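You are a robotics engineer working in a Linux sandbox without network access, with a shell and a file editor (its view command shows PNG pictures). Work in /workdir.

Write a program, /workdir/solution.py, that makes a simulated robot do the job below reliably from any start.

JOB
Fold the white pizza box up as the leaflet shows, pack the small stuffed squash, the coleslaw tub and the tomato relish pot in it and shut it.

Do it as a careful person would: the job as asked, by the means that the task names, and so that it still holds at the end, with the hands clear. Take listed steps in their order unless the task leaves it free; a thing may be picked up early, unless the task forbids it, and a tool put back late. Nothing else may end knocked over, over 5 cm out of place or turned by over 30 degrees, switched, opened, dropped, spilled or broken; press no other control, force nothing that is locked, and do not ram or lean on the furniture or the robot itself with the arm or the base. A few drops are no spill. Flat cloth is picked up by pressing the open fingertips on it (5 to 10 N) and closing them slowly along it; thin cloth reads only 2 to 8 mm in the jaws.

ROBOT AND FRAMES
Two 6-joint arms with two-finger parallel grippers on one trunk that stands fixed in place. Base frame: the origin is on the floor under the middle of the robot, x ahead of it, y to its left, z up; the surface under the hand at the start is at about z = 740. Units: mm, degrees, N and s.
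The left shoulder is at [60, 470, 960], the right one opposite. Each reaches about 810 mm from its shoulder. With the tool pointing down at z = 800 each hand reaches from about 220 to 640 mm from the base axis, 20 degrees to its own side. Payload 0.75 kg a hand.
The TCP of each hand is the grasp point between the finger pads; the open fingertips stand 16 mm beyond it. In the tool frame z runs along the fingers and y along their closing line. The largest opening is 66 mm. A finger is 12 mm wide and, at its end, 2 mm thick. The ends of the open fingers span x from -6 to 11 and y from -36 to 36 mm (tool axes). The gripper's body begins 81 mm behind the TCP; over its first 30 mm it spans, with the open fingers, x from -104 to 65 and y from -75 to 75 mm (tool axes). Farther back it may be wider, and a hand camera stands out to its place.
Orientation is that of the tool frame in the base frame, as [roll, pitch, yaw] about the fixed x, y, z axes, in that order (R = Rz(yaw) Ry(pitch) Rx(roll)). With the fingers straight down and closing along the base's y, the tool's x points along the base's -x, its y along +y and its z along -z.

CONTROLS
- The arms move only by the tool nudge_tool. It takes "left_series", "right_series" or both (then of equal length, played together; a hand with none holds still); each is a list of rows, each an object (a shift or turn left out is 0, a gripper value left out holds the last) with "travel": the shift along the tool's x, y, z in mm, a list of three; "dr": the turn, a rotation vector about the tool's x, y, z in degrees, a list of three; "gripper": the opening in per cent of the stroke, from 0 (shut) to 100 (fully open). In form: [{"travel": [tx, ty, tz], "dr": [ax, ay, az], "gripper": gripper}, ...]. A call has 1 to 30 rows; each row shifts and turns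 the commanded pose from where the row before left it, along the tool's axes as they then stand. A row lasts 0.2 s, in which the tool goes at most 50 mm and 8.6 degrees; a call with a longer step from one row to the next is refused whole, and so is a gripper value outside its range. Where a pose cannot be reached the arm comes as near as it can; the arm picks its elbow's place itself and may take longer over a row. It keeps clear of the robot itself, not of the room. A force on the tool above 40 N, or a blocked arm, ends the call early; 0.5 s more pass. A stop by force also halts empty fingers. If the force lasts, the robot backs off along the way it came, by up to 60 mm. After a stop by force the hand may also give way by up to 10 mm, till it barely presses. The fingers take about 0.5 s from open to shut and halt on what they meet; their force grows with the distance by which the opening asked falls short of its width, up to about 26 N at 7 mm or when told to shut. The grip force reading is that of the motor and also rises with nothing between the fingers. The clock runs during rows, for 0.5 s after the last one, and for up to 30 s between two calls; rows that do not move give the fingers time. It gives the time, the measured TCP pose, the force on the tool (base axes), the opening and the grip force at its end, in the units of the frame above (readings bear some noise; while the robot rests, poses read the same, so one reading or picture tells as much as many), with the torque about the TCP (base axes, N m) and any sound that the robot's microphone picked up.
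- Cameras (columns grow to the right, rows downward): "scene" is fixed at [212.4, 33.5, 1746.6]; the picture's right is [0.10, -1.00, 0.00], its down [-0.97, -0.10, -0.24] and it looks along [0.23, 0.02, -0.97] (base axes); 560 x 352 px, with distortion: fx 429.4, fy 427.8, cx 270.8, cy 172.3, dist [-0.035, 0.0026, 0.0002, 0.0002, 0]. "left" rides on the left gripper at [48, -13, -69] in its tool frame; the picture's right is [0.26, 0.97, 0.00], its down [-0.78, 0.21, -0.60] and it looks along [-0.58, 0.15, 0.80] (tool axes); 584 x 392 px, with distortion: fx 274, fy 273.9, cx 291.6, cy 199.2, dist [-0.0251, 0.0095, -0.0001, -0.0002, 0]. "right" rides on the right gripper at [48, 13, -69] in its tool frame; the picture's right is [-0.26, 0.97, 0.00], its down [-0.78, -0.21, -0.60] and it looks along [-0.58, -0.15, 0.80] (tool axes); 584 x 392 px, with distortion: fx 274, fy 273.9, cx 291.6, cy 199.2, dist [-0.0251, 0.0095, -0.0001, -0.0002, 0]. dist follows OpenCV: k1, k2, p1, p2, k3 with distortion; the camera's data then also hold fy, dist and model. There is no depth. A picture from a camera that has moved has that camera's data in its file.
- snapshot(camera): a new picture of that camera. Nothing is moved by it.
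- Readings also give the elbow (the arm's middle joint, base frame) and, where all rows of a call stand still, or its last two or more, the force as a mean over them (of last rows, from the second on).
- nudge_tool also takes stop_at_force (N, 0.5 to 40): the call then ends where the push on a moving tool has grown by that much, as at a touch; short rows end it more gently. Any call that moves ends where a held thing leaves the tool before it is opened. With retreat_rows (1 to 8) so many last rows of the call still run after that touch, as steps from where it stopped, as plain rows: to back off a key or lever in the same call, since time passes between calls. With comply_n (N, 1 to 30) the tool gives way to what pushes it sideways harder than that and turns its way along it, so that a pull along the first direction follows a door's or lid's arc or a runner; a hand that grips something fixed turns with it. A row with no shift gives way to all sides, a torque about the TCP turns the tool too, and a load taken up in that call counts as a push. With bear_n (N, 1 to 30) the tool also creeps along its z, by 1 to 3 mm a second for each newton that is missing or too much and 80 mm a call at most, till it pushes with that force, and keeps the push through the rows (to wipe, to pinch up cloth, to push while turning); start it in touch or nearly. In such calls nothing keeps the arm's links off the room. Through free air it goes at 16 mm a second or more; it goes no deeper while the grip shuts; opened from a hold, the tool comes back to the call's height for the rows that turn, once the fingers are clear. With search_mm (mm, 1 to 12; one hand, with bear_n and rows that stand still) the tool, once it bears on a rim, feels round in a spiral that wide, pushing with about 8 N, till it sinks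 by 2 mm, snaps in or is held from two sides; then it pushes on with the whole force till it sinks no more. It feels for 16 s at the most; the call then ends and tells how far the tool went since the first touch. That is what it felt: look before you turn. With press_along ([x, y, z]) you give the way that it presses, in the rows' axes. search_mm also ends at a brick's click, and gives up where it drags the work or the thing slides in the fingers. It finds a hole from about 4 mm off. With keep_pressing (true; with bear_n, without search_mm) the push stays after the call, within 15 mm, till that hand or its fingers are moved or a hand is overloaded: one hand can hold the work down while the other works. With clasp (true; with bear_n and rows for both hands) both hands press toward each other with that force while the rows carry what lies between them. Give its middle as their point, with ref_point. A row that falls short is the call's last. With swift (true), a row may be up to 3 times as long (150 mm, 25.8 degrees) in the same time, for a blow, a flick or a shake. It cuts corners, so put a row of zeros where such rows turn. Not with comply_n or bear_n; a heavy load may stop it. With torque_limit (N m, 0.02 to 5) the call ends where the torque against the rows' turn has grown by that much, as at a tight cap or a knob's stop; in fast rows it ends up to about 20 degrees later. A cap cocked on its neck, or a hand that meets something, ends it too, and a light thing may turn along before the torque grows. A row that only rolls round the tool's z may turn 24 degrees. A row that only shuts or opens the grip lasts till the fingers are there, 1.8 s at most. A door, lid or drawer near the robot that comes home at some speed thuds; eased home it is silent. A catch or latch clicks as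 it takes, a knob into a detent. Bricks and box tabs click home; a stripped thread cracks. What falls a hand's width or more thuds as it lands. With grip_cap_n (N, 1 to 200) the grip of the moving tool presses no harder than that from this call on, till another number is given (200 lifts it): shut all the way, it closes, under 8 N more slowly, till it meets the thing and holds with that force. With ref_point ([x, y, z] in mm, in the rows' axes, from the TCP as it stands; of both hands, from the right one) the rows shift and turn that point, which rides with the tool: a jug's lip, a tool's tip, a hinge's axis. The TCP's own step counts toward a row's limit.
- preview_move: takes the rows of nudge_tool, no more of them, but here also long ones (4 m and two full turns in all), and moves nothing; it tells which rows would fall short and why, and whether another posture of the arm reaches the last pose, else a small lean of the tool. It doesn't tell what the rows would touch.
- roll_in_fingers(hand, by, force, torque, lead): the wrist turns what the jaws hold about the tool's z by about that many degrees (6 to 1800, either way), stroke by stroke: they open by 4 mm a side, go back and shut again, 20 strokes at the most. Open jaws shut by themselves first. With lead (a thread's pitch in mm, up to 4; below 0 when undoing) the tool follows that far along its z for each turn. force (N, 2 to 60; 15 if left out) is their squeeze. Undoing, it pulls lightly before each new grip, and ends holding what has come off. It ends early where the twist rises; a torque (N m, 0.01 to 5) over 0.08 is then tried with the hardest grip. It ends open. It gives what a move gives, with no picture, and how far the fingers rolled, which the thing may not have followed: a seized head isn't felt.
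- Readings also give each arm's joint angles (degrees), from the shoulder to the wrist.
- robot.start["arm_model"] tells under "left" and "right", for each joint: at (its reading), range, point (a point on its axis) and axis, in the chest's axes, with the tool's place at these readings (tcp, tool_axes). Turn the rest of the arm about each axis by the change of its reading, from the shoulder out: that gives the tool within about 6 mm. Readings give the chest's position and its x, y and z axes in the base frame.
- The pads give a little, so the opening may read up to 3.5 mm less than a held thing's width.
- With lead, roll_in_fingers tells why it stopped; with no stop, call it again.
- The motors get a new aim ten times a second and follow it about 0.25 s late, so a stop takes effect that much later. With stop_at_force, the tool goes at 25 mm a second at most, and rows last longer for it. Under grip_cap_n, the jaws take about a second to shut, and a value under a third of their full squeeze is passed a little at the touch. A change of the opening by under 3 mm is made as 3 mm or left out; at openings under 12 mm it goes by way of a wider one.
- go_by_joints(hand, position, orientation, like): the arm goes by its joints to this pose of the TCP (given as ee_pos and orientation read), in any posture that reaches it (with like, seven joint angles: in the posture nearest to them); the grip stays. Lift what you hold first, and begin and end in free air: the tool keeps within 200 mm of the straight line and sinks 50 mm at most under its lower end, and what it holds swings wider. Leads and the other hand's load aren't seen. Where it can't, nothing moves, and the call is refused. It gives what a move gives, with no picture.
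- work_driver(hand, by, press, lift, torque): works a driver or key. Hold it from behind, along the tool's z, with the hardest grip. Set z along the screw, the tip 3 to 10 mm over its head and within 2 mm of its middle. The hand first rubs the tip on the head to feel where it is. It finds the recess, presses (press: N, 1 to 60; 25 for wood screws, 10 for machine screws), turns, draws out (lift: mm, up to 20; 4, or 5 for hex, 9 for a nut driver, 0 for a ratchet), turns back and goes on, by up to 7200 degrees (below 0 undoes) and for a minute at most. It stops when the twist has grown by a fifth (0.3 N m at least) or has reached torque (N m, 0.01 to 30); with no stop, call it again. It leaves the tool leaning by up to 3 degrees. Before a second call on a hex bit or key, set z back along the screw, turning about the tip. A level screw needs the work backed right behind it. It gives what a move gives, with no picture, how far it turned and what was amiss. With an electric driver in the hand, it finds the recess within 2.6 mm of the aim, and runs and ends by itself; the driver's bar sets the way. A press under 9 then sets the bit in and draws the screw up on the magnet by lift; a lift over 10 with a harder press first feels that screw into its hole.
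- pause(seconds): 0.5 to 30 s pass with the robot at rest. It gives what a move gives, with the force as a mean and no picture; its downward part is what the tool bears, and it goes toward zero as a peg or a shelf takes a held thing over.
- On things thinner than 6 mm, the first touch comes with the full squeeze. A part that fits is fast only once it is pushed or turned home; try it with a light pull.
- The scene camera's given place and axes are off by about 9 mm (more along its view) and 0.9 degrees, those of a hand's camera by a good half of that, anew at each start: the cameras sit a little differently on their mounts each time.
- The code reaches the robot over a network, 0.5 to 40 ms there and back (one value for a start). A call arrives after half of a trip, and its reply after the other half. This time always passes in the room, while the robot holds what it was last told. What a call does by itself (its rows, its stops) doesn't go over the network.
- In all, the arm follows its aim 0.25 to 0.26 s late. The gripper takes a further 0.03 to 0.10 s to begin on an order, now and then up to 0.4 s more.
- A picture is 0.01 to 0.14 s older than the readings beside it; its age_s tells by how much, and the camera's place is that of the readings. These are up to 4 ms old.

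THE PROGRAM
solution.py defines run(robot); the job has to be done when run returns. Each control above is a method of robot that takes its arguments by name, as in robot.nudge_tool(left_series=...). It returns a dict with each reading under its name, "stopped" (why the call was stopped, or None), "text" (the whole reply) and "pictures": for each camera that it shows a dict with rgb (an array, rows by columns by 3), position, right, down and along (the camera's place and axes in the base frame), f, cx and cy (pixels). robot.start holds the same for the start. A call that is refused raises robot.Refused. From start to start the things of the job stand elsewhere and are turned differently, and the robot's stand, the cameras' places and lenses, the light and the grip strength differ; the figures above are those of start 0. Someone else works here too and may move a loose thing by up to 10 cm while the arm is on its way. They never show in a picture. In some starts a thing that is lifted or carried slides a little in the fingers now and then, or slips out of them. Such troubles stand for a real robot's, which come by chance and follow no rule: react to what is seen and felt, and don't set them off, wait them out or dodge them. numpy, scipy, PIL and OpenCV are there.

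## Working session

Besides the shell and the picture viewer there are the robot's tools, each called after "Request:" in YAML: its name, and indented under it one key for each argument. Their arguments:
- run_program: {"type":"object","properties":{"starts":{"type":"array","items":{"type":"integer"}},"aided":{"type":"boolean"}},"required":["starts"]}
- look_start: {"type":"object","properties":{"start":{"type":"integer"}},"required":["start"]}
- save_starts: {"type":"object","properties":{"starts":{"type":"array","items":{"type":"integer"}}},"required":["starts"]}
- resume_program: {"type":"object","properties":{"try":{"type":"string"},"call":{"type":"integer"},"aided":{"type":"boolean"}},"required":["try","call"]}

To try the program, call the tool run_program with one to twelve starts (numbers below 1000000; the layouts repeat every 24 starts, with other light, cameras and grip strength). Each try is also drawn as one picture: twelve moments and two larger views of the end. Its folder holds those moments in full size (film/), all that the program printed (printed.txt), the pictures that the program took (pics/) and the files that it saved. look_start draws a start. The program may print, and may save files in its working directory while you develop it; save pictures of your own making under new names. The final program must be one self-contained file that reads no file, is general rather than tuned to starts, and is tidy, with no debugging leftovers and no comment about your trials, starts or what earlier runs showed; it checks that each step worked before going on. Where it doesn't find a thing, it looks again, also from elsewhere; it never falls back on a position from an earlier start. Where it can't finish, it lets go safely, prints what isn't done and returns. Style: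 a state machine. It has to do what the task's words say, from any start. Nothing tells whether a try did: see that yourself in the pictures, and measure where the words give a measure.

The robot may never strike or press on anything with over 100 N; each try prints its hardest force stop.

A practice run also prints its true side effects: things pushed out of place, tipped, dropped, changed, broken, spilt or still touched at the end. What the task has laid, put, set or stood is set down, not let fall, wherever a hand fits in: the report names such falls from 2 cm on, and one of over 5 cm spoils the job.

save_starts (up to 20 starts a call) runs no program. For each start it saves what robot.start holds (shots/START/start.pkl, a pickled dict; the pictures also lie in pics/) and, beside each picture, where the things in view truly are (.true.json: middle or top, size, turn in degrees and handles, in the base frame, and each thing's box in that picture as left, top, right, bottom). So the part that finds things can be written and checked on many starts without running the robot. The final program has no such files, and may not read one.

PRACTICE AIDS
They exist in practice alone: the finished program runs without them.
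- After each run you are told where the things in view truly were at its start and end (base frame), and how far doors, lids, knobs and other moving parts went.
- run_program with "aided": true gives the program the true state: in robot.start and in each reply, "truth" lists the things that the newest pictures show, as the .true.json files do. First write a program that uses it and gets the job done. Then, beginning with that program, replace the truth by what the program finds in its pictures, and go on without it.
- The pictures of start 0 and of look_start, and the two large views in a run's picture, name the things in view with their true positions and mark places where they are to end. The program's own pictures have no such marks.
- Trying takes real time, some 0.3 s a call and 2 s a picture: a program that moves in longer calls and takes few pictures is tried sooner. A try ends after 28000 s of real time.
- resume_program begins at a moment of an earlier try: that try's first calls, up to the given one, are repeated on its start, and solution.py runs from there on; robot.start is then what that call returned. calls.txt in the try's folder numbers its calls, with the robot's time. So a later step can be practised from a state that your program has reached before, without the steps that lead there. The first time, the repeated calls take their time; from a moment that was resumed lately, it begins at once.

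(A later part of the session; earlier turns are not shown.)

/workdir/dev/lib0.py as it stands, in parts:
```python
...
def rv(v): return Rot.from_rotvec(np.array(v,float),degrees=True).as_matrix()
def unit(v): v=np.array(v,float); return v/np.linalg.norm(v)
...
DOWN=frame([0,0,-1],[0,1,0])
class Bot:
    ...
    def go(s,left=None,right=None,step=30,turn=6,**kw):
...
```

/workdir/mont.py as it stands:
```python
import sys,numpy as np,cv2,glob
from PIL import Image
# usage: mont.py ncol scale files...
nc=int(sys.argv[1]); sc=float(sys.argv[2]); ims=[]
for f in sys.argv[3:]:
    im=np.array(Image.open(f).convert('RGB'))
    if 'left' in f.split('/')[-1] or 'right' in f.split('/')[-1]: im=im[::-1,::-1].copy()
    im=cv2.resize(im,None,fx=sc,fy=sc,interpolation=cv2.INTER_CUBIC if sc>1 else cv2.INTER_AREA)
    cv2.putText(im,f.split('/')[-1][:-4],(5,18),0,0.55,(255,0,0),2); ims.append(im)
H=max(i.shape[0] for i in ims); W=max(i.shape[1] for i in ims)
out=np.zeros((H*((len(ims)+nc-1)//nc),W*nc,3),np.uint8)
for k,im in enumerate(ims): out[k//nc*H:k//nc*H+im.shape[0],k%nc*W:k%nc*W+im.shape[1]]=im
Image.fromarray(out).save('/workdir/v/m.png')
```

View /workdir/v/m.png

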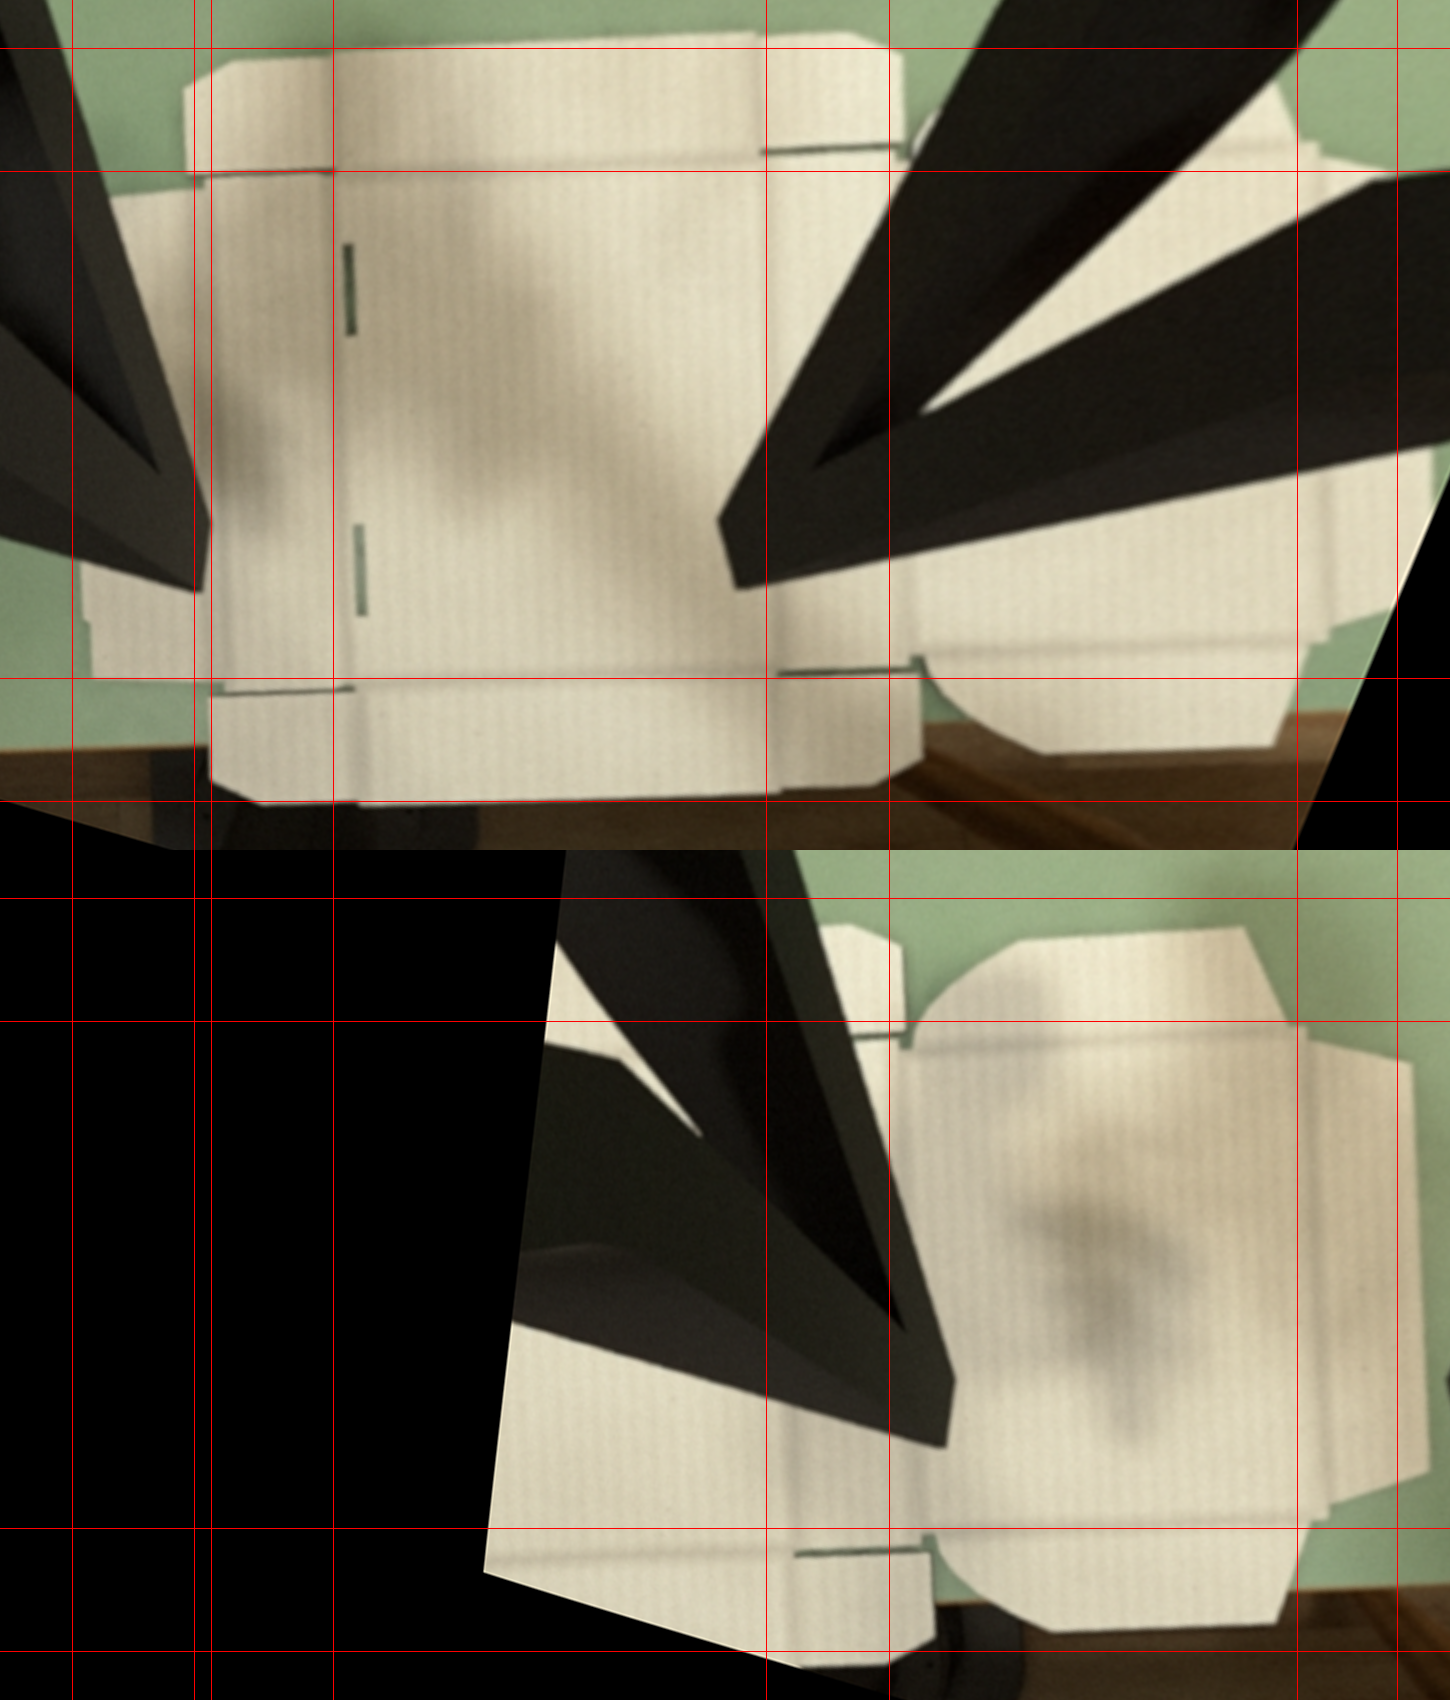

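```bash
cd /workdir
cat > dev/flat.py <<'E'
import numpy as np,cv2,pickle,json
from scipy.spatial.transform import Rotation as Rot
from scipy.optimize import least_squares
def rpy(o): return Rot.from_euler('xyz',o,degrees=True).as_matrix()
def pix(pic,X):
    x=X[...,0]/X[...,2]; y=X[...,1]/X[...,2]; k1,k2,p1,p2,k3=pic['dist']; r2=x*x+y*y; s=1+k1*r2+k2*r2*r2
    return np.stack([pic['f']*(x*s+2*p1*x*y+p2*(r2+2*x*x))+pic['cx'],pic['fy']*(y*s+p1*(r2+2*y*y)+2*p2*x*y)+pic['cy']],-1)
# half outline, counter-clockwise seen from above (card on the left)
H=[(0,-339),(81,-339),(91,-298.7),(97.3,-298.7),(97.3,-292),(137.5,-276),(137.5,-185),(128,-168),(117,-154),(107,-145),(97.3,-140.5),(97.3,-135.6),(101.5,-135.6),(101.5,-84),(104.5,-84),(104.5,-138.4),(139.5,-138.4),(149,-118),(149,-83.3),(150.6,-83.3),(150.6,83.3),(149,83.3),(149,121.5),(138,141.7),(103.5,141.7),(103.5,84),(101.5,84),(101.5,135.6),(98,135.6),(96,188.5),(73,188.5),(73,190.8),(39,190.8),(39,188.5),(0,188.5)]
H=np.array(H,float)
SL=np.array([(38,77.5),(38,81.5),(74,81.5),(74,77.5),(38,77.5)],float)
def segs():
    out=[]
    for P in (H,SL):
        for a,b in zip(P[:-1],P[1:]): out.append((a,b))
    return out
def samples(step=5):
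    P=[];N=[];I=[];T=[]
    for k,(a,b) in enumerate(segs()):
        L=np.linalg.norm(b-a)
        if L<9: continue
        n=max(1,int((L-4)/step)); d=(b-a)/L; nn=np.array([d[1],-d[0]])
        for t in np.linspace(3,L-3,n):
            for s in(1,-1):
                p=a+d*t; P.append([s*p[0],p[1],2.8]); N.append([s*nn[0],nn[1],0]); I.append(k); T.append(t/L)
    return np.array(P),np.array(N),np.array(I),np.array(T)
P0,N0,I0,T0=samples()
NARROW=np.isin(I0,[12,14,24,26])|(I0>=len(H)-1)
def measure(pic,R,t,w,sel):
    rgb=pic['rgb'].astype(np.float32)
    X=P0@R.T+t; ok=(X[:,2]>30)&(np.abs(X[:,0]/X[:,2])<1.2)&(np.abs(X[:,1]/X[:,2])<.85)&sel
    u=pix(pic,X); tan=np.cross([0,0,1],N0); d=pix(pic,(P0+tan)@R.T+t)-u; d/=np.linalg.norm(d,axis=1)[:,None]; n=np.c_[d[:,1],-d[:,0]]
    n*=np.sign(np.sum((pix(pic,(P0+N0)@R.T+t)-u)*n,1))[:,None]
    s=np.arange(-w-2,w+2.01,.5); acc=0
    for k in(-1,0,1):
        m=(u[:,None]+s[None,:,None]*n[:,None]+k*d[:,None]).astype(np.float32)
        acc=acc+cv2.remap(rgb,m[...,0],m[...,1],cv2.INTER_LINEAR)/3
    r=acc[...,0]; g=(r[:,:-4]-r[:,4:])[:,2:-2] if False else r[:,2:-6]-r[:,6:-2]
    ss=s[4:-4]; dark=cv2.erode(acc.max(2),np.ones((1,11),np.uint8))[:,4:-4]<65
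    g=np.where(dark&~NARROW[:,None],0,g); g=np.where(r[:,:-8]<80,0,g)
    j=np.clip(g.argmax(1),1,len(ss)-2); ar=np.arange(len(j)); a,b,c=g[ar,j-1],g[ar,j],g[ar,j+1]
    off=ss[j]+.5*np.clip(.5*(a-c)/np.minimum(a-2*b+c,-1e-6),-1,1)
    ok&=(b>12)&(b>=a)&(b>=c)&(a>0)&(c>0)
    return ok,u+off[:,None]*n,n
def fit(pic,R,t):
    for w,sc in[(25,6),(25,3),(12,2),(6,1),(3,.5),(2,.4)]:
        ok,m,n=measure(pic,R,t,w,~NARROW if w>3 else np.ones(len(P0),bool))
        def res(x):
            Q=Rot.from_rotvec(x[:3]).as_matrix()
            return np.r_[np.sum((pix(pic,(P0[ok]@R.T+t)@Q.T+x[3:])-m[ok])*n[ok],1),x[:3]*3,x[3:]*.01]
        s=least_squares(res,np.zeros(6),loss='cauchy',f_scale=sc,x_scale=[.01]*3+[1]*3,max_nfev=15)
        Q=Rot.from_rotvec(s.x[:3]).as_matrix(); R=Q@R; t=Q@t+s.x[3:]
    return R,t,ok,m,n,s.fun[:-6]
def prior(pic,c,yaw):
    C=np.array([pic['right'],pic['down'],pic['along']]); U,_,V=np.linalg.svd(C); C=U@V
    return C@rpy([0,0,yaw]),C@(np.array([c[0],c[1],740])-pic['position']),C
if __name__=='__main__':
    np.set_printoptions(precision=1,suppress=True,linewidth=200)
    items=[(l[2],(422,-164),0.2,l[1],l[0]) for l in pickle.load(open('runs/005_start12/log.pkl','rb'))[:15]]
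    for i in range(24):
        s=pickle.load(open(f'shots/{i}/start.pkl','rb')); b=json.load(open(f'shots/{i}/pics/000_scene.true.json'))['things'][0]
        items.append((s['pictures']['right'],b['centre'],b['yaw']-180,s,'right'))
    out=[]
    for pic,c,yaw,rd,h in items:
        R0,t0,C=prior(pic,c,yaw); R,t,ok,m,n,r=fit(pic,R0,t0)
        B=rpy([0,0,yaw]); Ct=R@B.T; pos=np.array([c[0],c[1],740])-Ct.T@t
        dR=Ct.T@C; tcp=np.array(rd[h+'_ee_pos']); tt=pos+dR@(tcp-pic['position'])
        print(ok.sum(),'med %.2f'%np.median(np.abs(r)),'inl %.2f'%np.mean(np.abs(r)<1),'rot',Rot.from_matrix(dR).as_rotvec(degrees=True),'tcp',tt-tcp,np.array(rd[h+'_joint angles']))
        out.append((pic,R,t,ok,m,n,r))
    pickle.dump(out,open('dev/flatfit.pkl','wb'))
E
python3 dev/flat.py
```

```text
243 med 0.28 inl 0.89 rot [ 0.7  0.2 -2. ] tcp [ 2.  -0.6 -2.9] [ 40.3  53.7   0.   29.6  21.1 118.6  46.7]
194 med 0.17 inl 0.91 rot [ 1.2  0.6 -2.4] tcp [ 4.7  2.  -1.7] [ 26.6  30.5   0.   73.1  13.6 103.9  26.8]
125 med 0.09 inl 0.92 rot [ 1.5  0.2 -2.5] tcp [ 4.   2.5 -2.4] [  9.   21.7   0.   88.1   5.2 100.5   8.6]
120 med 0.26 inl 0.98 rot [ 1.2 -0.3 -1.7] tcp [-0.1 -0.8  0.3] [ 36.6  67.7   0.   14.1  14.2 115.4  40.4]
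132 med 0.23 inl 0.92 rot [ 1.   0.6 -2.5] tcp [ 3.8  1.5 -1.8] [47.2 33.4  0.  80.2 15.6 82.8 42.7]
119 med 0.12 inl 0.94 rot [ 1.5  0.2 -2.7] tcp [ 4.4  2.4 -2. ] [ 21.3  11.2   0.  115.4   8.5  74.4  17.6]
89 med 0.12 inl 0.90 rot [ 2.2  0.3 -2.4] tcp [ 1.7  0.1 -0.7] [14.7 34.   0.  78.1  5.9 89.1 13.6]
43 med 0.04 inl 1.00 rot [ 1.   1.1 -2.7] tcp [ 7.2  4.4 -1.5] [-2.8 33.   0.  82.3 -0.2 87.6 -2.5]
95 med 0.10 inl 0.99 rot [ 1.3 -0.2 -2.8] tcp [ 6.4  2.9 -3. ] [ -3.7   7.7   0.  120.8  -0.6  73.8  -3.5]
238 med 0.24 inl 0.95 rot [ 1.3  0.4 -1.8] tcp [ 2.6 -0.2 -3.6] [ 26.2  21.5   0.   62.8  13.  119.1  30. ]
181 med 0.19 inl 0.92 rot [ 1.4  0.7 -2.6] tcp [ 0.3  5.1 -1.5] [ 32.   23.3   0.   85.   -2.1  87.  -12.4]
216 med 0.22 inl 0.94 rot [ 1.2  0.8 -2.7] tcp [-3.7  5.9 -3. ] [ 36.2  20.7   0.   91.6 -11.1  78.7 -50.5]
142 med 0.11 inl 0.97 rot [ 1.7  0.6 -2.3] tcp [ 4.3 -0.1 -0.9] [27.3 23.9  0.  86.8  7.4 84.8 25.1]
117 med 0.09 inl 0.98 rot [ 1.2  0.5 -2.7] tcp [ 4.9 -0.7 -0.2] [23.9 18.6  0.  95.1 15.4 74.4 63.1]
101 med 0.11 inl 0.96 rot [ 1.4  0.4 -2.4] tcp [ 1.6 -5.5 -0.2] [ 23.6  11.7   0.  104.9  17.1  60.4 105.4]
208 med 0.16 inl 0.94 rot [-2.7 -0.8 -2.7] tcp [11.6 -5.4 -9.5] [56.2 36.5  0.  50.   0.1 94.5 55.9]
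241 med 0.24 inl 0.95 rot [-0.9 -1.   2.2] tcp [-0.7 -3.6 -1.9] [44.  20.6  0.  79.2  0.  81.2 43.8]
237 med 0.17 inl 0.95 rot [-1.   0.4 -2.5] tcp [-0.5 -4.9 -2.2] [54.7 29.2  0.  57.1  0.  94.7 54.4]
305 med 0.21 inl 0.90 rot [ 1.  -0.5  2.2] tcp [  0.6   2.6 -10.7] [61.  19.   0.  63.5  0.  98.4 60.7]
234 med 0.25 inl 0.93 rot [0.9 1.8 1.6] tcp [-1.2 -6.6  8.5] [53.6 24.5  0.  73.3  0.  83.1 53.3]
212 med 0.23 inl 0.95 rot [ 0.1 -2.5  2.1] tcp [-0.8  3.6 -3.7] [52.  16.9  0.  69.   0.1 95.  51.7]
313 med 0.20 inl 0.91 rot [ 1.4  2.3 -1.6] tcp [-6.8 -7.9 -0.4] [51.7 15.   0.  73.1  0.  92.9 51.5]
197 med 0.19 inl 0.97 rot [ 2.5 -0.7 -5.5] tcp [-4.3  6.9  2.2] [ 62.3  28.2   0.   50.8   0.1 101.9  62. ]
173 med 0.14 inl 0.89 rot [-1.2 -0.5  5. ] tcp [ 5.3 -4.7 -2.6] [41.5 10.7  0.  83.3  0.  86.9 41.3]
220 med 0.25 inl 0.95 rot [-1.8 -0.3 -2.3] tcp [ 3.  -2.7  7.2] [ 39.1   2.5   0.  101.6   0.1  76.8  38.9]
244 med 0.21 inl 0.95 rot [-2.9 -0.3  1.1] tcp [ 15.6 -12.   -7.7] [51.4 13.6  0.  83.4  0.1 84.  51. ]
219 med 0.18 inl 0.95 rot [ 1.5  4.3 -1. ] tcp [-2.9 -4.1  0.1] [41.6 11.5  0.  87.1 -0.1 82.3 41.4]
206 med 0.21 inl 0.93 rot [ 1.7  0.8 -2.2] tcp [ 3.2  0.3 -1. ] [42.9 16.5  0.  81.4  0.  83.1 42.6]
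249 med 0.21 inl 0.98 rot [ 0.4 -0.7  3.2] tcp [ 2.8  3.8 -9.8] [ 55.7  36.3   0.   41.6   0.1 103.2  55.5]
188 med 0.16 inl 0.96 rot [ 0.5  0.1 -0.1] tcp [ 6.5 -0.5  3. ] [40.9  8.   0.  82.   0.  90.8 40.7]
267 med 0.23 inl 0.99 rot [-0.2 -0.9 -2. ] tcp [-4.7 -0.2 -1.2] [ 55.8  35.6   0.   44.4   0.  101.   55.5]
241 med 0.17 inl 0.98 rot [-0.8 -1.4 -3.5] tcp [-0.  -4.5  3.8] [61.4 21.4  0.  62.6  0.  97.1 61. ]
268 med 0.19 inl 1.00 rot [ 1.4 -0.9  0.4] tcp [-9.5  1.3 -0.9] [ 63.3  38.    0.   31.4   0.  111.6  63.1]
286 med 0.25 inl 0.88 rot [-1.2  0.   1.6] tcp [ 3.8 -6.  -4.5] [ 24.1   4.4   0.  101.    0.1  75.4  23.9]
199 med 0.17 inl 0.96 rot [-1.4 -2.4  3.9] tcp [-3.1  4.2 -1. ] [41.   9.2  0.  89.   0.  82.7 40.8]
267 med 0.24 inl 0.86 rot [3.2 3.  2.3] tcp [-2.8 -0.9 -3.1] [56.2 35.9  0.  52.8  0.  92.2 55.7]
220 med 0.17 inl 0.92 rot [ 1.   0.8 -2.4] tcp [-1.1 10.6  2.7] [56.  35.9  0.  49.4  0.  95.7 55.8]
136 med 0.13 inl 0.95 rot [ 2.4  1.  -0.8] tcp [-5.4  2.  -3.5] [ 7.1  2.2  0.  99.8 -0.1 78.8  6.9]
301 med 0.23 inl 0.90 rot [ 2.6  1.5 -2.6] tcp [-4.  -2.2 -2.5] [51.1 12.   0.  83.3  0.  85.5 50.9]
```

```bash
cd /workdir/dev; cat > refine.py <<'E'
import flat
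from flat import *
np.set_printoptions(precision=1,suppress=True,linewidth=200)
out=pickle.load(open('flatfit.pkl','rb'))
S=segs(); ns=len(S)
Z=np.zeros((ns,2)); poses=[[o[1],o[2]] for o in out]
base=P0.copy()
for it in range(5):
    acc=[[] for _ in S]
    for o,ps in zip(out,poses):
        pic=o[0]; R,t,ok,m,n,r=fit(pic,*ps); ps[:]=R,t
        ok,m,n=measure(pic,R,t,3,np.ones(len(P0),bool))
        u=pix(pic,flat.P0@R.T+t); sc=np.sum((pix(pic,(flat.P0+N0)@R.T+t)-u)*n,1); e=np.sum((m-u)*n,1)/sc
        cam=-R.T@t; v=cam-flat.P0; facing=np.sum(v*N0,1)/v[:,2]
        for k in np.where(ok)[0]: acc[I0[k]].append((T0[k],e[k],facing[k]))
    for k,a in enumerate(acc):
        if len(a)<10: continue
        a=np.array(a); b=a[a[:,2]<0.1]
        if len(b)<10: b=a
        L=np.linalg.norm(S[k][1]-S[k][0])
        s=least_squares(lambda x:np.r_[x[0]*(1-b[:,0])+x[1]*b[:,0]-b[:,1],(x[0]-x[1])*(1 if L>25 else 1)],[0,0],loss='cauchy',f_scale=.5).x
        Z[k]+=s
        if it==4: print(k,S[k][0],S[k][1],len(b),Z[k],'facing',np.round(np.median(a[a[:,2]>.3,1]),1) if (a[:,2]>.3).any() else None)
    flat.P0[:]=base+N0*(Z[I0,0]*(1-T0)+Z[I0,1]*T0)[:,None]
# mean rectified picture
from PIL import Image
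s=4; v,u=np.mgrid[0:int(160*s),0:int(550*s)]; ims=[]
for o,(R,t) in zip(out,poses):
  for sg in(1,-1):
    P=np.stack([sg*(160-v/s),200-u/s,0*u+2.8],-1); X=P@R.T+t; m=pix(o[0],X).astype(np.float32)
    im=cv2.remap(o[0]['rgb'],m[...,0],m[...,1],cv2.INTER_LINEAR).astype(np.float32)
    w=(cv2.erode(im.max(2),np.ones((9,9)))>50)*(X[...,2]>50)/X[...,2]**3*1e6
    if not ims: ims=[0,0]
    ims[0]=ims[0]+im*w[...,None]; ims[1]=ims[1]+w
im=(ims[0]/(ims[1][...,None]+1e-9)).astype(np.uint8)
for P in(H,SL):
  for p in P: cv2.circle(im,(int((200-p[1])*s),int((160-p[0])*s)),2,(255,0,0),-1)
Image.fromarray(np.vstack([im[:,:1100],im[:,1100:]])).save('../v/m.png')
E
python3 refine.py
```

```text
0 [   0. -339.] [  81. -339.] 762 [0.2 0.2] facing None
1 [  81. -339.] [  91.  -298.7] 312 [-0.6  1. ] facing None
4 [  97.3 -292. ] [ 137.5 -276. ] 306 [-0.1  0.1] facing None
5 [ 137.5 -276. ] [ 137.5 -185. ] 727 [0.1 0.1] facing None
6 [ 137.5 -185. ] [ 128. -168.] 88 [-0.9 -0.2] facing -0.2
7 [ 128. -168.] [ 117. -154.] 67 [-0.3  0.5] facing -0.2
8 [ 117. -154.] [ 107. -145.] 36 [0.5 0.5] facing -0.2
9 [ 107. -145.] [  97.3 -140.5] 21 [-0.2 -0.2] facing -0.1
12 [ 101.5 -135.6] [101.5 -84. ] 545 [-0.3 -0.4] facing None
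14 [104.5 -84. ] [ 104.5 -138.4] 213 [0.  0.1] facing -0.2
15 [ 104.5 -138.4] [ 139.5 -138.4] 316 [1.7 1.6] facing None
16 [ 139.5 -138.4] [ 149. -118.] 139 [-0.4  0.1] facing None
17 [ 149. -118.] [149.  -83.3] 269 [-0.8 -0.9] facing None
19 [150.6 -83.3] [150.6  83.3] 1145 [-0.5 -0.5] facing None
21 [149.   83.3] [149.  121.5] 136 [-0.9 -0.6] facing None
22 [149.  121.5] [138.  141.7] 61 [-0.3  0.5] facing None
23 [138.  141.7] [103.5 141.7] 143 [0.7 0.7] facing None
24 [103.5 141.7] [103.5  84. ] 76 [-1.2 -1.2] facing -0.4
26 [101.5  84. ] [101.5 135.6] 239 [0.1 0.7] facing None
28 [ 98.  135.6] [ 96.  188.5] 195 [ 0.7 -0.3] facing None
29 [ 96.  188.5] [ 73.  188.5] 60 [0.1 0.1] facing None
31 [ 73.  190.8] [ 39.  190.8] 169 [0.7 0.8] facing None
33 [ 39.  188.5] [  0.  188.5] 261 [0.1 0.1] facing None
35 [38.  81.5] [74.  81.5] 89 [0. 0.] facing -0.0
37 [74.  77.5] [38.  77.5] 303 [-0.5 -0.4] facing None
```

View /workdir/v/m.png

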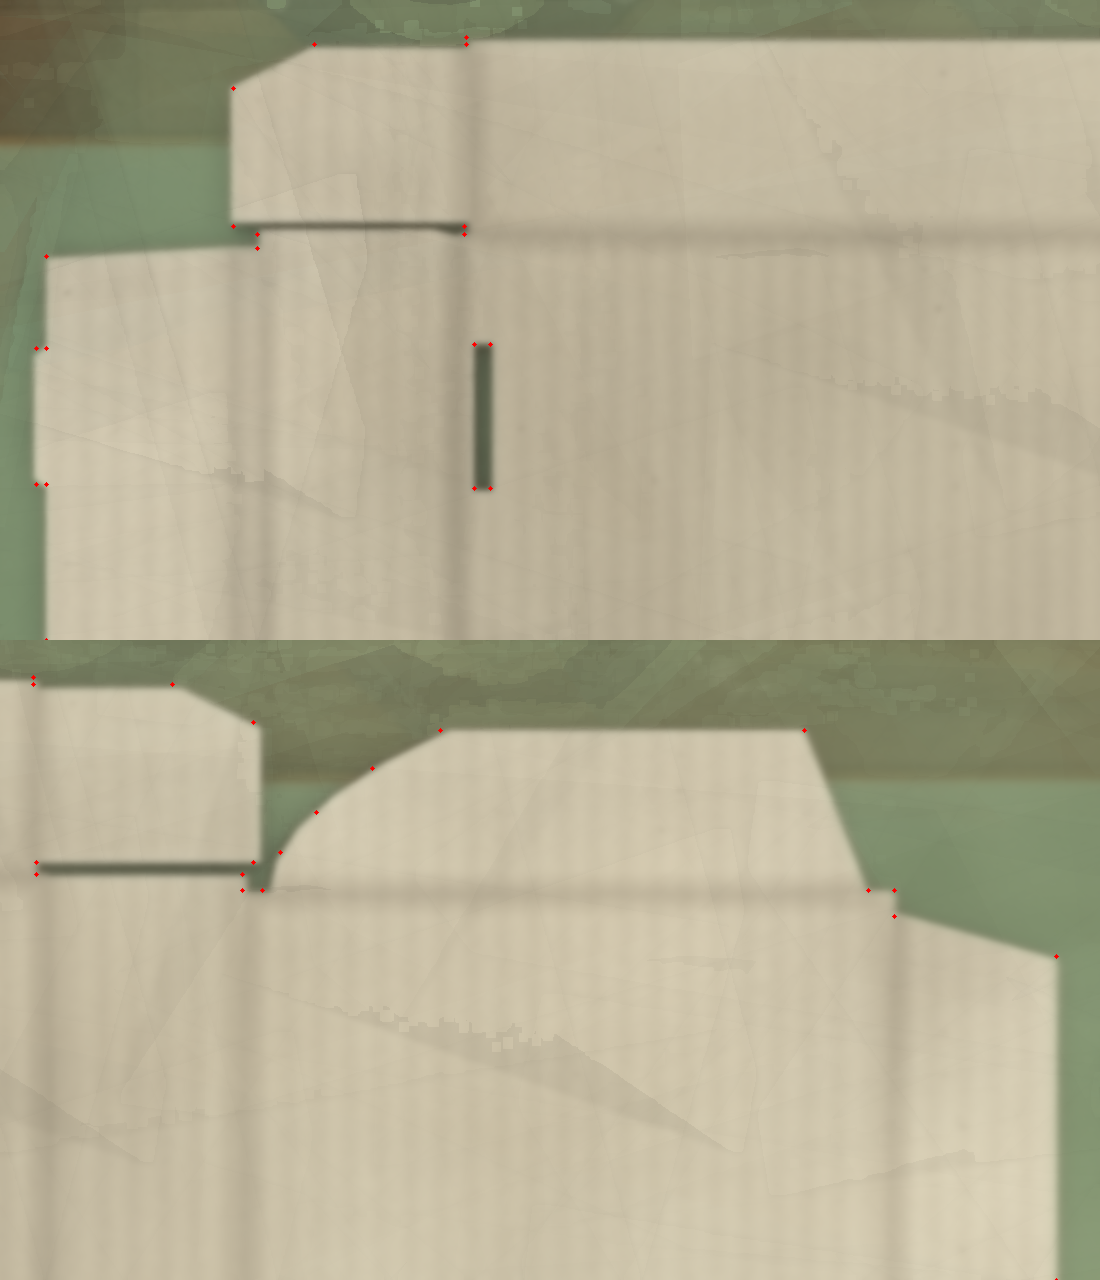

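```bash
cd /workdir/dev; cat > fing.py <<'E'
from flat import *
np.set_printoptions(precision=2,suppress=True,linewidth=200)
def toolcam(pic,rd,h):
    R=rpy(rd[h+'_orientation']); C=np.array([pic['right'],pic['down'],pic['along']])
    return C@R,R.T@(pic['position']-np.array(rd[h+'_ee_pos']))
def undist(pic,u):
    K=np.array([[pic['f'],0,pic['cx']],[0,pic['fy'],pic['cy']],[0,0,1]])
    v=cv2.undistortPoints(np.array(u,float).reshape(-1,1,2),K,np.array(pic['dist'])).reshape(-1,2); return np.c_[v,np.ones(len(v))]
def lines(pic,rd,h,sg,half):
    C,c=toolcam(pic,rd,h)
    g=cv2.GaussianBlur(pic['rgb'].max(2).astype(np.float32),(0,0),.6); g=cv2.resize(g,None,fx=4,fy=4,interpolation=cv2.INTER_CUBIC)
    m=(g<105).astype(np.uint8)
    cs,_=cv2.findContours(m,cv2.RETR_EXTERNAL,cv2.CHAIN_APPROX_NONE); u=(np.vstack([x[:,0] for x in cs if len(x)>800])+.5)/4-.5
    d=undist(pic,u)@C; s=(sg*half-c[1])/d[:,1]; P=c+d*s[:,None]
    return P[(s>0)&(s<200)&(P[:,2]>-25)&(P[:,2]<35)&(np.abs(P[:,0])<35)][:,[0,2]]
if __name__=='__main__':
  from PIL import Image
  im=np.full((620,1400,3),255,np.uint8)
  for i in range(24):
    s=pickle.load(open(f'../shots/{i}/start.pkl','rb')); pic=s['pictures']['right']
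    if i<2: print(toolcam(pic,s,'right'),toolcam(s['pictures']['left'],s,'left'))
    col=[int(x) for x in np.random.randint(0,220,3)]
    for k,sg in enumerate((1,-1)):
        for p in lines(pic,s,'right',sg,33): im[int((p[1]+25)*10),int((p[0]+35)*10+700*k)]=col
  for k in(0,1):
    for x in range(-30,31,10): im[::4,(x+35)*10+700*k]=0
  for z in range(-20,35,10): im[(z+25)*10,::4]=0
  Image.fromarray(im).save('../v/m.png')
E
python3 fing.py
```

```text
(array([[-0.26,  0.97,  0.  ],
       [-0.78, -0.21, -0.6 ],
       [-0.58, -0.15,  0.8 ]]), array([ 48.24,  13.  , -67.99])) (array([[ 0.25,  0.97,  0.  ],
       [-0.78,  0.21, -0.6 ],
       [-0.58,  0.15,  0.8 ]]), array([ 47.8 , -12.58, -68.72]))
(array([[-0.26,  0.97, -0.  ],
       [-0.78, -0.21, -0.6 ],
       [-0.58, -0.15,  0.8 ]]), array([ 47.19,  13.33, -68.5 ])) (array([[ 0.26,  0.97, -0.  ],
       [-0.78,  0.21, -0.6 ],
       [-0.58,  0.15,  0.8 ]]), array([ 47.76, -12.67, -69.05]))
```

View /workdir/v/m.png

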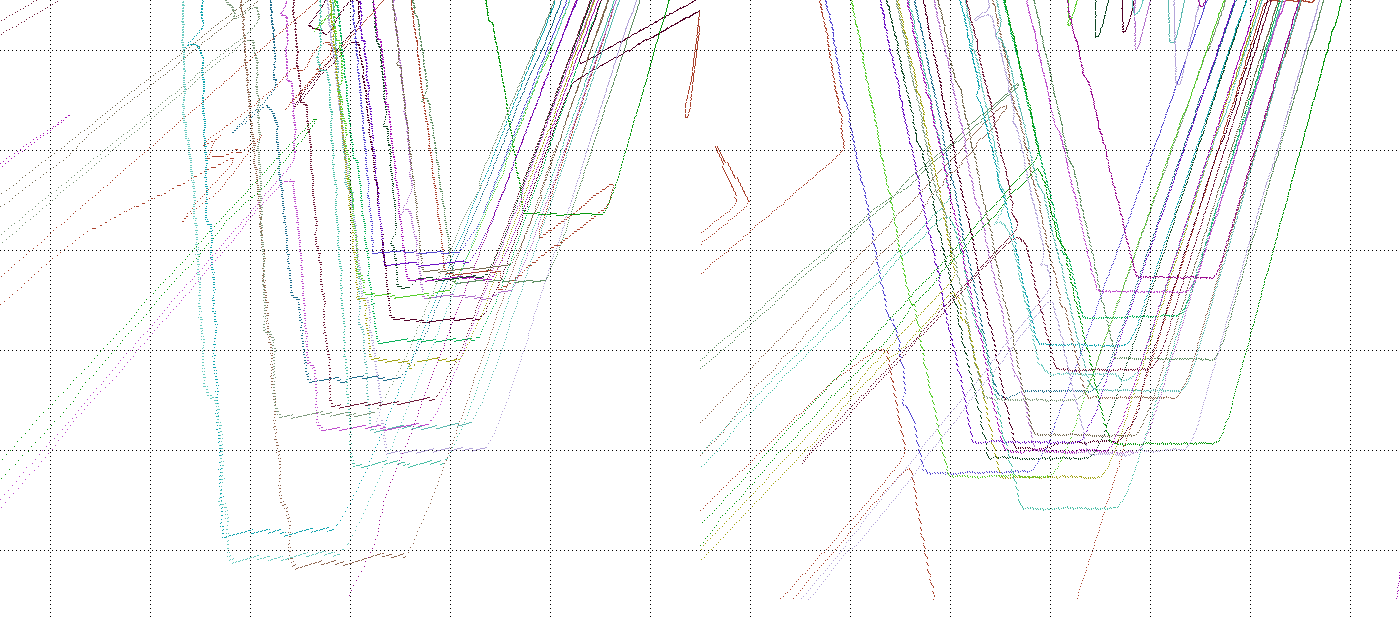

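```bash
cd /workdir/dev; cat > fing2.py <<'E'
from fing import *
def nominal(h):
    s=1 if h=='right' else -1
    C=np.array([[-.2588*s,.9659,0],[-.776,-.208*s,-.596],[-.576,-.154*s,.803]]); U,_,V=np.linalg.svd(C); return U@V,np.array([48,13.*s,-69])
def model(g,h=33):
    xa,xb,z0,a,ay,b,by,yb=g; P=[];D=[];N=[]
    for s in(1,-1):
        for t in np.linspace(3,35,9):
            P.append([xa-a*t,s*(h+ay*t),z0-t]);D.append([-a,s*ay,-1]);N.append([-1,0,0])
            P.append([xb+b*t,s*(h+yb+by*t),z0-t]);D.append([b,s*by,-1]);N.append([1,0,0])
        for t in np.linspace(.2,.7,5):
            P.append([xa+(xb-xa)*t,s*h,z0]);D.append([1,0,0]);N.append([0,0,1])
    return np.array(P),np.array(D),np.array(N,float)
def pr(pic,h,x,P):
    C,c=nominal(h); return pix(pic,(P-c-x[:3])@(Rot.from_rotvec(np.radians(x[3:])).as_matrix()@C).T)
def meas(pic,h,x,g,w,half=33):
    P,D,N=model(g,half); u=pr(pic,h,x,P); d=pr(pic,h,x,P+D*.1)-u; d/=np.linalg.norm(d,axis=1)[:,None]; n=np.c_[d[:,1],-d[:,0]]
    n*=np.sign(np.sum((pr(pic,h,x,P+N*.1)-u)*n,1))[:,None]
    s=np.arange(-w-2,w+2.01,.5); m=(u[:,None]+s[None,:,None]*n[:,None]).astype(np.float32)
    r=cv2.remap(cv2.GaussianBlur(pic['rgb'][...,1].astype(np.float32),(0,0),.7),m[...,0],m[...,1],cv2.INTER_LINEAR)
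    gr=(r[:,6:-2]-r[:,2:-6])*(r[:,:-8]<75); ss=s[4:-4]
    j=np.clip(gr.argmax(1),1,len(ss)-2); ar=np.arange(len(j)); a,b,c=gr[ar,j-1],gr[ar,j],gr[ar,j+1]
    off=ss[j]+.5*np.clip(.5*(a-c)/np.minimum(a-2*b+c,-1e-6),-1,1)
    return b>20,u+off[:,None]*n,n
g=np.array([-1.5,8,14,.27,.05,.2,.15,1.])
items=[]
for i in range(24):
    s=pickle.load(open(f'../shots/{i}/start.pkl','rb')); items.append([s['pictures']['right'],'right',np.zeros(6)])
def resid(pic,h,x,g,M): return (np.sum((pr(pic,h,x,model(g)[0])-M[1])*M[2],1)*M[0])
for w,sc in[(45,10),(30,5),(10,2),(4,.5),(3,.3)]:
    Ms=[]
    for it in items:
        for k in range(2):
            M=meas(*it,g,w); it[2]=least_squares(lambda x:np.r_[resid(it[0],it[1],x,g,M),x[:3]*.1,x[3:]*2],it[2],loss='cauchy',f_scale=sc).x
        Ms.append(M)
    if w>10: continue
    def res(v):
        X=v[8:].reshape(-1,6)
        return np.concatenate([np.r_[resid(it[0],it[1],x,v[:8],M),x[:3]*.1,x[3:]*2] for it,x,M in zip(items,X,Ms)])
    s=least_squares(res,np.r_[g,np.concatenate([it[2] for it in items])],loss='cauchy',f_scale=sc,max_nfev=12)
    g=s.x[:8]
    for it,x in zip(items,s.x[8:].reshape(-1,6)): it[2]=x
    print(np.round(g,3).tolist(),np.median(np.abs(s.fun)))
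for it,M in zip(items[:13],Ms): print(it[2],M[0].sum(),np.abs(resid(it[0],it[1],it[2],g,M)).mean().round(2))
X=np.array([it[2] for it in items]); print(X.mean(0),X.std(0))
pic=pickle.load(open('../runs/005_start12/log.pkl','rb'))[-1][2]; x=items[12][2]
M=meas(pic,'right',x,g,8,16.55); print(np.sum((pr(pic,'right',x,model(g,16.55)[0])-M[1])*M[2],1)*M[0])
E
time python3 fing2.py
```

```text
[-1.453, 8.078, 13.626, 0.366, 0.062, 0.198, 0.172, 0.997] 0.3356317146334856
[-1.942, 8.42, 12.607, 0.347, 0.05, 0.159, 0.307, 0.089] 0.14475811696830732
[-5.363, 4.441, 10.823, 0.358, 0.084, 0.187, 0.391, 2.069] 0.07815987582574833
[-14.78  -1.49   2.06  -1.41   0.18   0.45] 46 0.11
[-6.22 -3.46 -5.11 -1.67  0.02 -0.18] 46 0.1
[-2.04 -1.13 -3.53 -1.38  0.03  0.4 ] 46 0.09
[-10.46  -0.42   2.93  -0.91   0.05  -0.38] 45 0.09
[ -5.5   -5.67 -14.42  -1.24   0.43   0.23] 46 0.11
[-7.89 -3.35 -4.92 -1.63  0.09  0.04] 46 0.1
[-2.18 -4.58 -4.49 -1.98  0.36 -0.37] 45 0.11
[-7.15  0.31 -8.72 -1.08 -0.55  0.41] 46 0.08
[-9.59 -3.35 -4.73 -1.54 -0.07  0.15] 46 0.08
[ -6.23  -1.   -14.34  -1.72  -0.05  -0.22] 46 0.1
[-16.19  -5.25   0.38  -0.75  -0.04   0.04] 45 0.08
[-4.57  0.52 -5.39 -2.15 -0.53  0.29] 46 0.08
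[-10.8   -0.43  -5.37  -1.35  -0.49   0.08] 46 0.1
[-7.11 -1.52 -5.08 -1.48 -0.1   0.16] [3.76 2.89 4.36 0.4  0.28 0.25]
[ 0.2   0.1   0.18  0.1   0.23 -0.01  0.68 -0.02  0.68 -0.02  0.72 -0.21  0.7  -0.1   0.72 -0.12  0.9  -0.47  0.16  0.64  0.65  0.17  0.19  0.18  0.14  0.19  0.27  0.18  0.2   0.42  0.    0.46  0.01
  0.78 -0.11  0.58 -0.08  0.86 -0.19  0.98 -0.27 -0.14 -0.03 -0.26 -0.26 -0.05]
real	0m18.312s
user	0m20.988s
sys	0m0.150s
```

```bash
cd /workdir/dev; sed -i 's/for it,x,M in zip(items,X,Ms)\])$/for it,x,M in zip(items,X,Ms)]+[X.mean(0)*[.5,.5,.5,8,8,8]])/; s/,loss=.cauchy.,f_scale=sc,max_nfev=12)/,loss="soft_l1",f_scale=1,max_nfev=60,x_scale="jac")/; s/^g=np.array.*/g=np.array([1.7,11.5,16,.35,.06,.15,.3,1.])/' fing2.py; time python3 fing2.py
```

```text
[-0.302, 9.506, 14.608, 0.365, 0.102, 0.2, 0.434, 2.02] 0.09324205460269251
[-0.313, 9.541, 14.635, 0.364, 0.101, 0.199, 0.44, 1.922] 0.083997067016574
[-0.306, 9.495, 14.64, 0.365, 0.101, 0.201, 0.434, 2.079] 0.08113892789375432
[-8.08 -0.99  6.8  -0.09  0.2   0.37] 46 0.12
[ 0.91 -2.9  -0.12 -0.17  0.01 -0.34] 46 0.1
[ 5.1  -0.36  1.7   0.17  0.12  0.22] 46 0.1
[-3.71  0.26  7.84  0.48  0.15 -0.47] 45 0.1
[ 1.79 -5.47 -9.51  0.12  0.21  0.06] 46 0.1
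[-0.81 -2.66  0.08 -0.15  0.15 -0.11] 44 0.09
[ 5.2  -4.19  0.73 -0.31  0.2  -0.6 ] 46 0.11
[-0.25  1.49 -3.69  0.31 -0.2   0.29] 46 0.12
[-2.49 -2.78  0.19 -0.05 -0.08  0.  ] 45 0.09
[ 1.13 -0.26 -9.31 -0.2  -0.02 -0.35] 46 0.08
[-9.61 -4.98  4.88  0.35 -0.14 -0.06] 45 0.1
[ 2.65  1.99  0.04 -0.36 -0.09  0.12] 46 0.11
[-3.92  0.54 -0.4   0.08 -0.26  0.  ] 46 0.1
[-0.05 -0.76 -0.02  0.01  0.    0.02] [3.95 3.16 4.31 0.27 0.15 0.26]
[ 0.2   0.06  0.19  0.03  0.2   0.03  0.21  0.32  0.22  0.03  0.24 -0.22  0.32  0.07  0.37  0.25  0.24 -0.06  0.65  0.67  0.65  0.19  0.66 -0.11  0.19 -0.1   0.14 -0.3   0.36 -0.11  0.36 -0.37  0.37
 -0.03  0.36 -0.39  0.28 -0.31  0.34 -0.13  0.37 -0.2  -0.26 -0.44 -0.28 -0.41]
real	0m14.299s
user	0m16.248s
sys	0m0.155s
```

```bash
cd /workdir/dev
cat > kin.py <<'E'
from flat import *
np.set_printoptions(precision=2,suppress=True,linewidth=200)
s=pickle.load(open('../shots/12/start.pkl','rb')); M=s['arm_model']['right']
def fk(M,q):
    R=np.eye(3); t=np.zeros(3); J=[]
    for k in range(7):
        if k==2: continue
        a=np.array(M['axis'][k]); a=a/np.linalg.norm(a); p=np.array(M['point'][k]); Q=Rot.from_rotvec(a*np.radians(q[k]-M['at'][k])).as_matrix()
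        J.append((R@a,R@p+t+[0,0,960])); t=t+R@(p-Q@p); R=R@Q
    return R@M['tcp']+t+[0,0,960],R@np.array(M['tool_axes']).T,J
log=pickle.load(open('../runs/005_start12/log.pkl','rb'))[:15]; fits=pickle.load(open('flatfit.pkl','rb'))[:15]
x=np.array([-3.92,.54,-.4,.08,-.26,0])
Cn=np.array([[-.2588,.9659,0],[-.776,-.208,-.596],[-.576,-.154,.803]]); U,_,V=np.linalg.svd(Cn); Cn=U@V
C=Rot.from_rotvec(np.radians(x[3:])).as_matrix()@Cn; c=np.array([48,13,-69])+x[:3]
D=[]
for l,f in zip(log,fits):
    rd=l[1]; p,R,J=fk(M,rd['right_joint angles']); pr=np.array(rd['right_ee_pos']); Rr=rpy(rd['right_orientation'])
    B=rpy([0,0,.2]); Rc=B@f[1].T; pc=np.array([422,-164,740])-Rc@f[2]; Rt=Rc@C; pt=pc-Rt@c
    e=np.r_[pt-pr,Rot.from_matrix(Rt@Rr.T).as_rotvec(degrees=True)]
    Jm=np.array([np.r_[np.cross(a,pr-o)*np.pi/180,a] for a,o in J]).T
    pic=l[2]
    print('fk-read',p-pr,'err',e,'cam',Rr.T@(pic['position']-pr),f[3].sum()); D.append((e,Jm,Rr))
W=np.r_[1,1,1,3,3,3]
for name,mk in [('const',lambda J,R:np.eye(6)),('joints',lambda J,R:J),('joints+shift',lambda J,R:np.c_[J,np.eye(6)[:,:3]]),('joints+shift+toolshift',lambda J,R:np.c_[J,np.eye(6)[:,:3],np.r_[R,0*R]])]:
    A=np.vstack([mk(J,R)*W[:,None] for e,J,R in D]); b=np.concatenate([e*W for e,J,R in D])
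    sol=np.linalg.solve(A.T@A+.05*np.eye(A.shape[1]),A.T@b); r=(b-A@sol).reshape(-1,6)/W
    print(name,sol,'rms',r.std(0))
E
python3 kin.py
```

```text
fk-read [-0.14 -0.15  0.08] err [-0.92 -1.44 -1.89  0.57  0.27 -1.86] cam [ 46.94  12.87 -68.85] 243
fk-read [ 0.16 -0.44  0.15] err [ 1.59  1.11 -0.84  0.99  0.7  -2.38] cam [ 47.04  12.87 -68.52] 194
fk-read [ 0.21 -0.25  0.41] err [ 1.02  1.8  -1.81  1.3   0.23 -2.4 ] cam [ 46.88  13.04 -68.43] 125
fk-read [-0.05 -0.05 -0.49] err [-3.12 -1.58  0.79  1.05 -0.22 -1.63] cam [ 47.01  12.95 -68.74] 120
fk-read [ 0.1  -0.28 -0.15] err [ 0.63  0.6  -1.26  0.76  0.59 -2.45] cam [ 47.14  12.87 -68.65] 132
fk-read [ 0.03  0.03 -0.12] err [ 0.96  1.44 -1.52  1.19  0.28 -2.58] cam [ 47.3   12.8  -68.51] 119
fk-read [ 0.45 -0.41  0.22] err [-1.26 -0.78 -0.31  1.89  0.31 -2.34] cam [ 46.87  12.9  -68.64] 89
fk-read [ 0.38 -0.12  0.28] err [ 4.13  3.56 -0.74  0.68  1.08 -2.65] cam [ 47.09  12.95 -68.82] 43
fk-read [-0.29  0.26 -0.13] err [ 2.96  2.33 -2.66  1.03 -0.15 -2.81] cam [ 47.29  13.14 -68.42] 95
fk-read [ 0.25 -0.29 -0.25] err [-0.47 -1.34 -2.88  1.14  0.47 -1.74] cam [ 47.03  12.66 -68.74] 238
fk-read [0.38 0.08 0.37] err [-1.08  1.79 -1.49  1.14  0.59 -2.47] cam [ 47.11  12.33 -68.7 ] 181
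fk-read [-0.23  0.05 -0.43] err [-2.29  2.43 -3.06  0.97  0.61 -2.72] cam [ 47.16  12.27 -68.64] 216
fk-read [-0.35 -0.01 -0.3 ] err [ 0.73 -0.57 -0.64  1.49  0.65 -2.3 ] cam [ 47.51  13.22 -68.57] 142
fk-read [-0.12  0.38 -0.06] err [ 1.65  1.46 -0.14  1.02  0.71 -2.63] cam [ 47.68  12.97 -68.19] 117
fk-read [ 0.14  0.03 -0.04] err [ 0.83 -1.64 -0.45  1.5   0.55 -2.39] cam [ 47.56  12.88 -68.01] 101
const [ 0.36  0.61 -1.26  1.11  0.44 -2.36] rms [1.85 1.65 1.05 0.33 0.32 0.34]
joints [-0.65  0.15  0.1   1.64 -0.31  1.18] rms [1.95 1.42 1.01 0.29 0.48 0.16]
joints+shift [-0.33 -0.01 -0.41  1.78  0.21  1.57  0.19 -3.09 -3.88] rms [1.2  1.39 0.99 0.31 0.51 0.19]
joints+shift+toolshift [-0.36 -0.05 -0.48  1.77  0.33  1.55 -1.   -2.99 -3.29 -1.74  0.2   0.63] rms [1.18 1.18 0.95 0.31 0.51 0.19]
```

```bash
cd /workdir; cat > dev/e3.py <<'E'
def run(robot):
    b=Bot(robot); log=[]; rng=np.random.default_rng(1)
    import builtins; pr=builtins.print; builtins.print=lambda *a,**k:None
    b.go(left=[([330,200,880],DOWN)],right=[([400,-250,880],DOWN)])
    C={'left':np.array([330,200,850.]),'right':np.array([400,-250,850.])}
    for k in range(14):
        T={h:(C[h]+rng.uniform(-1,1,3)*[70,70,30],rv(rng.uniform(-1,1,3)*[25,25,40])@DOWN) for h in C}
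        b.go(left=[T['left']],right=[T['right']]); log.append((dict(b.cmd),b.last))
        for j in range(2):
            d=unit(rng.normal(size=3))*[2,4][j]
            for i in range(5):
                b.go(left=[(b.cmd['left'][0]+d,None)],right=[(b.cmd['right'][0]+d,None)]); log.append((dict(b.cmd),b.last))
        b.last=robot.pause(seconds=2); log.append((dict(b.cmd),b.last))
    builtins.print=pr
    pickle.dump((robot.start,log),open('log.pkl','wb'))
E
cat dev/lib0.py dev/e3.py > solution.py
```

```text
(no output)
```

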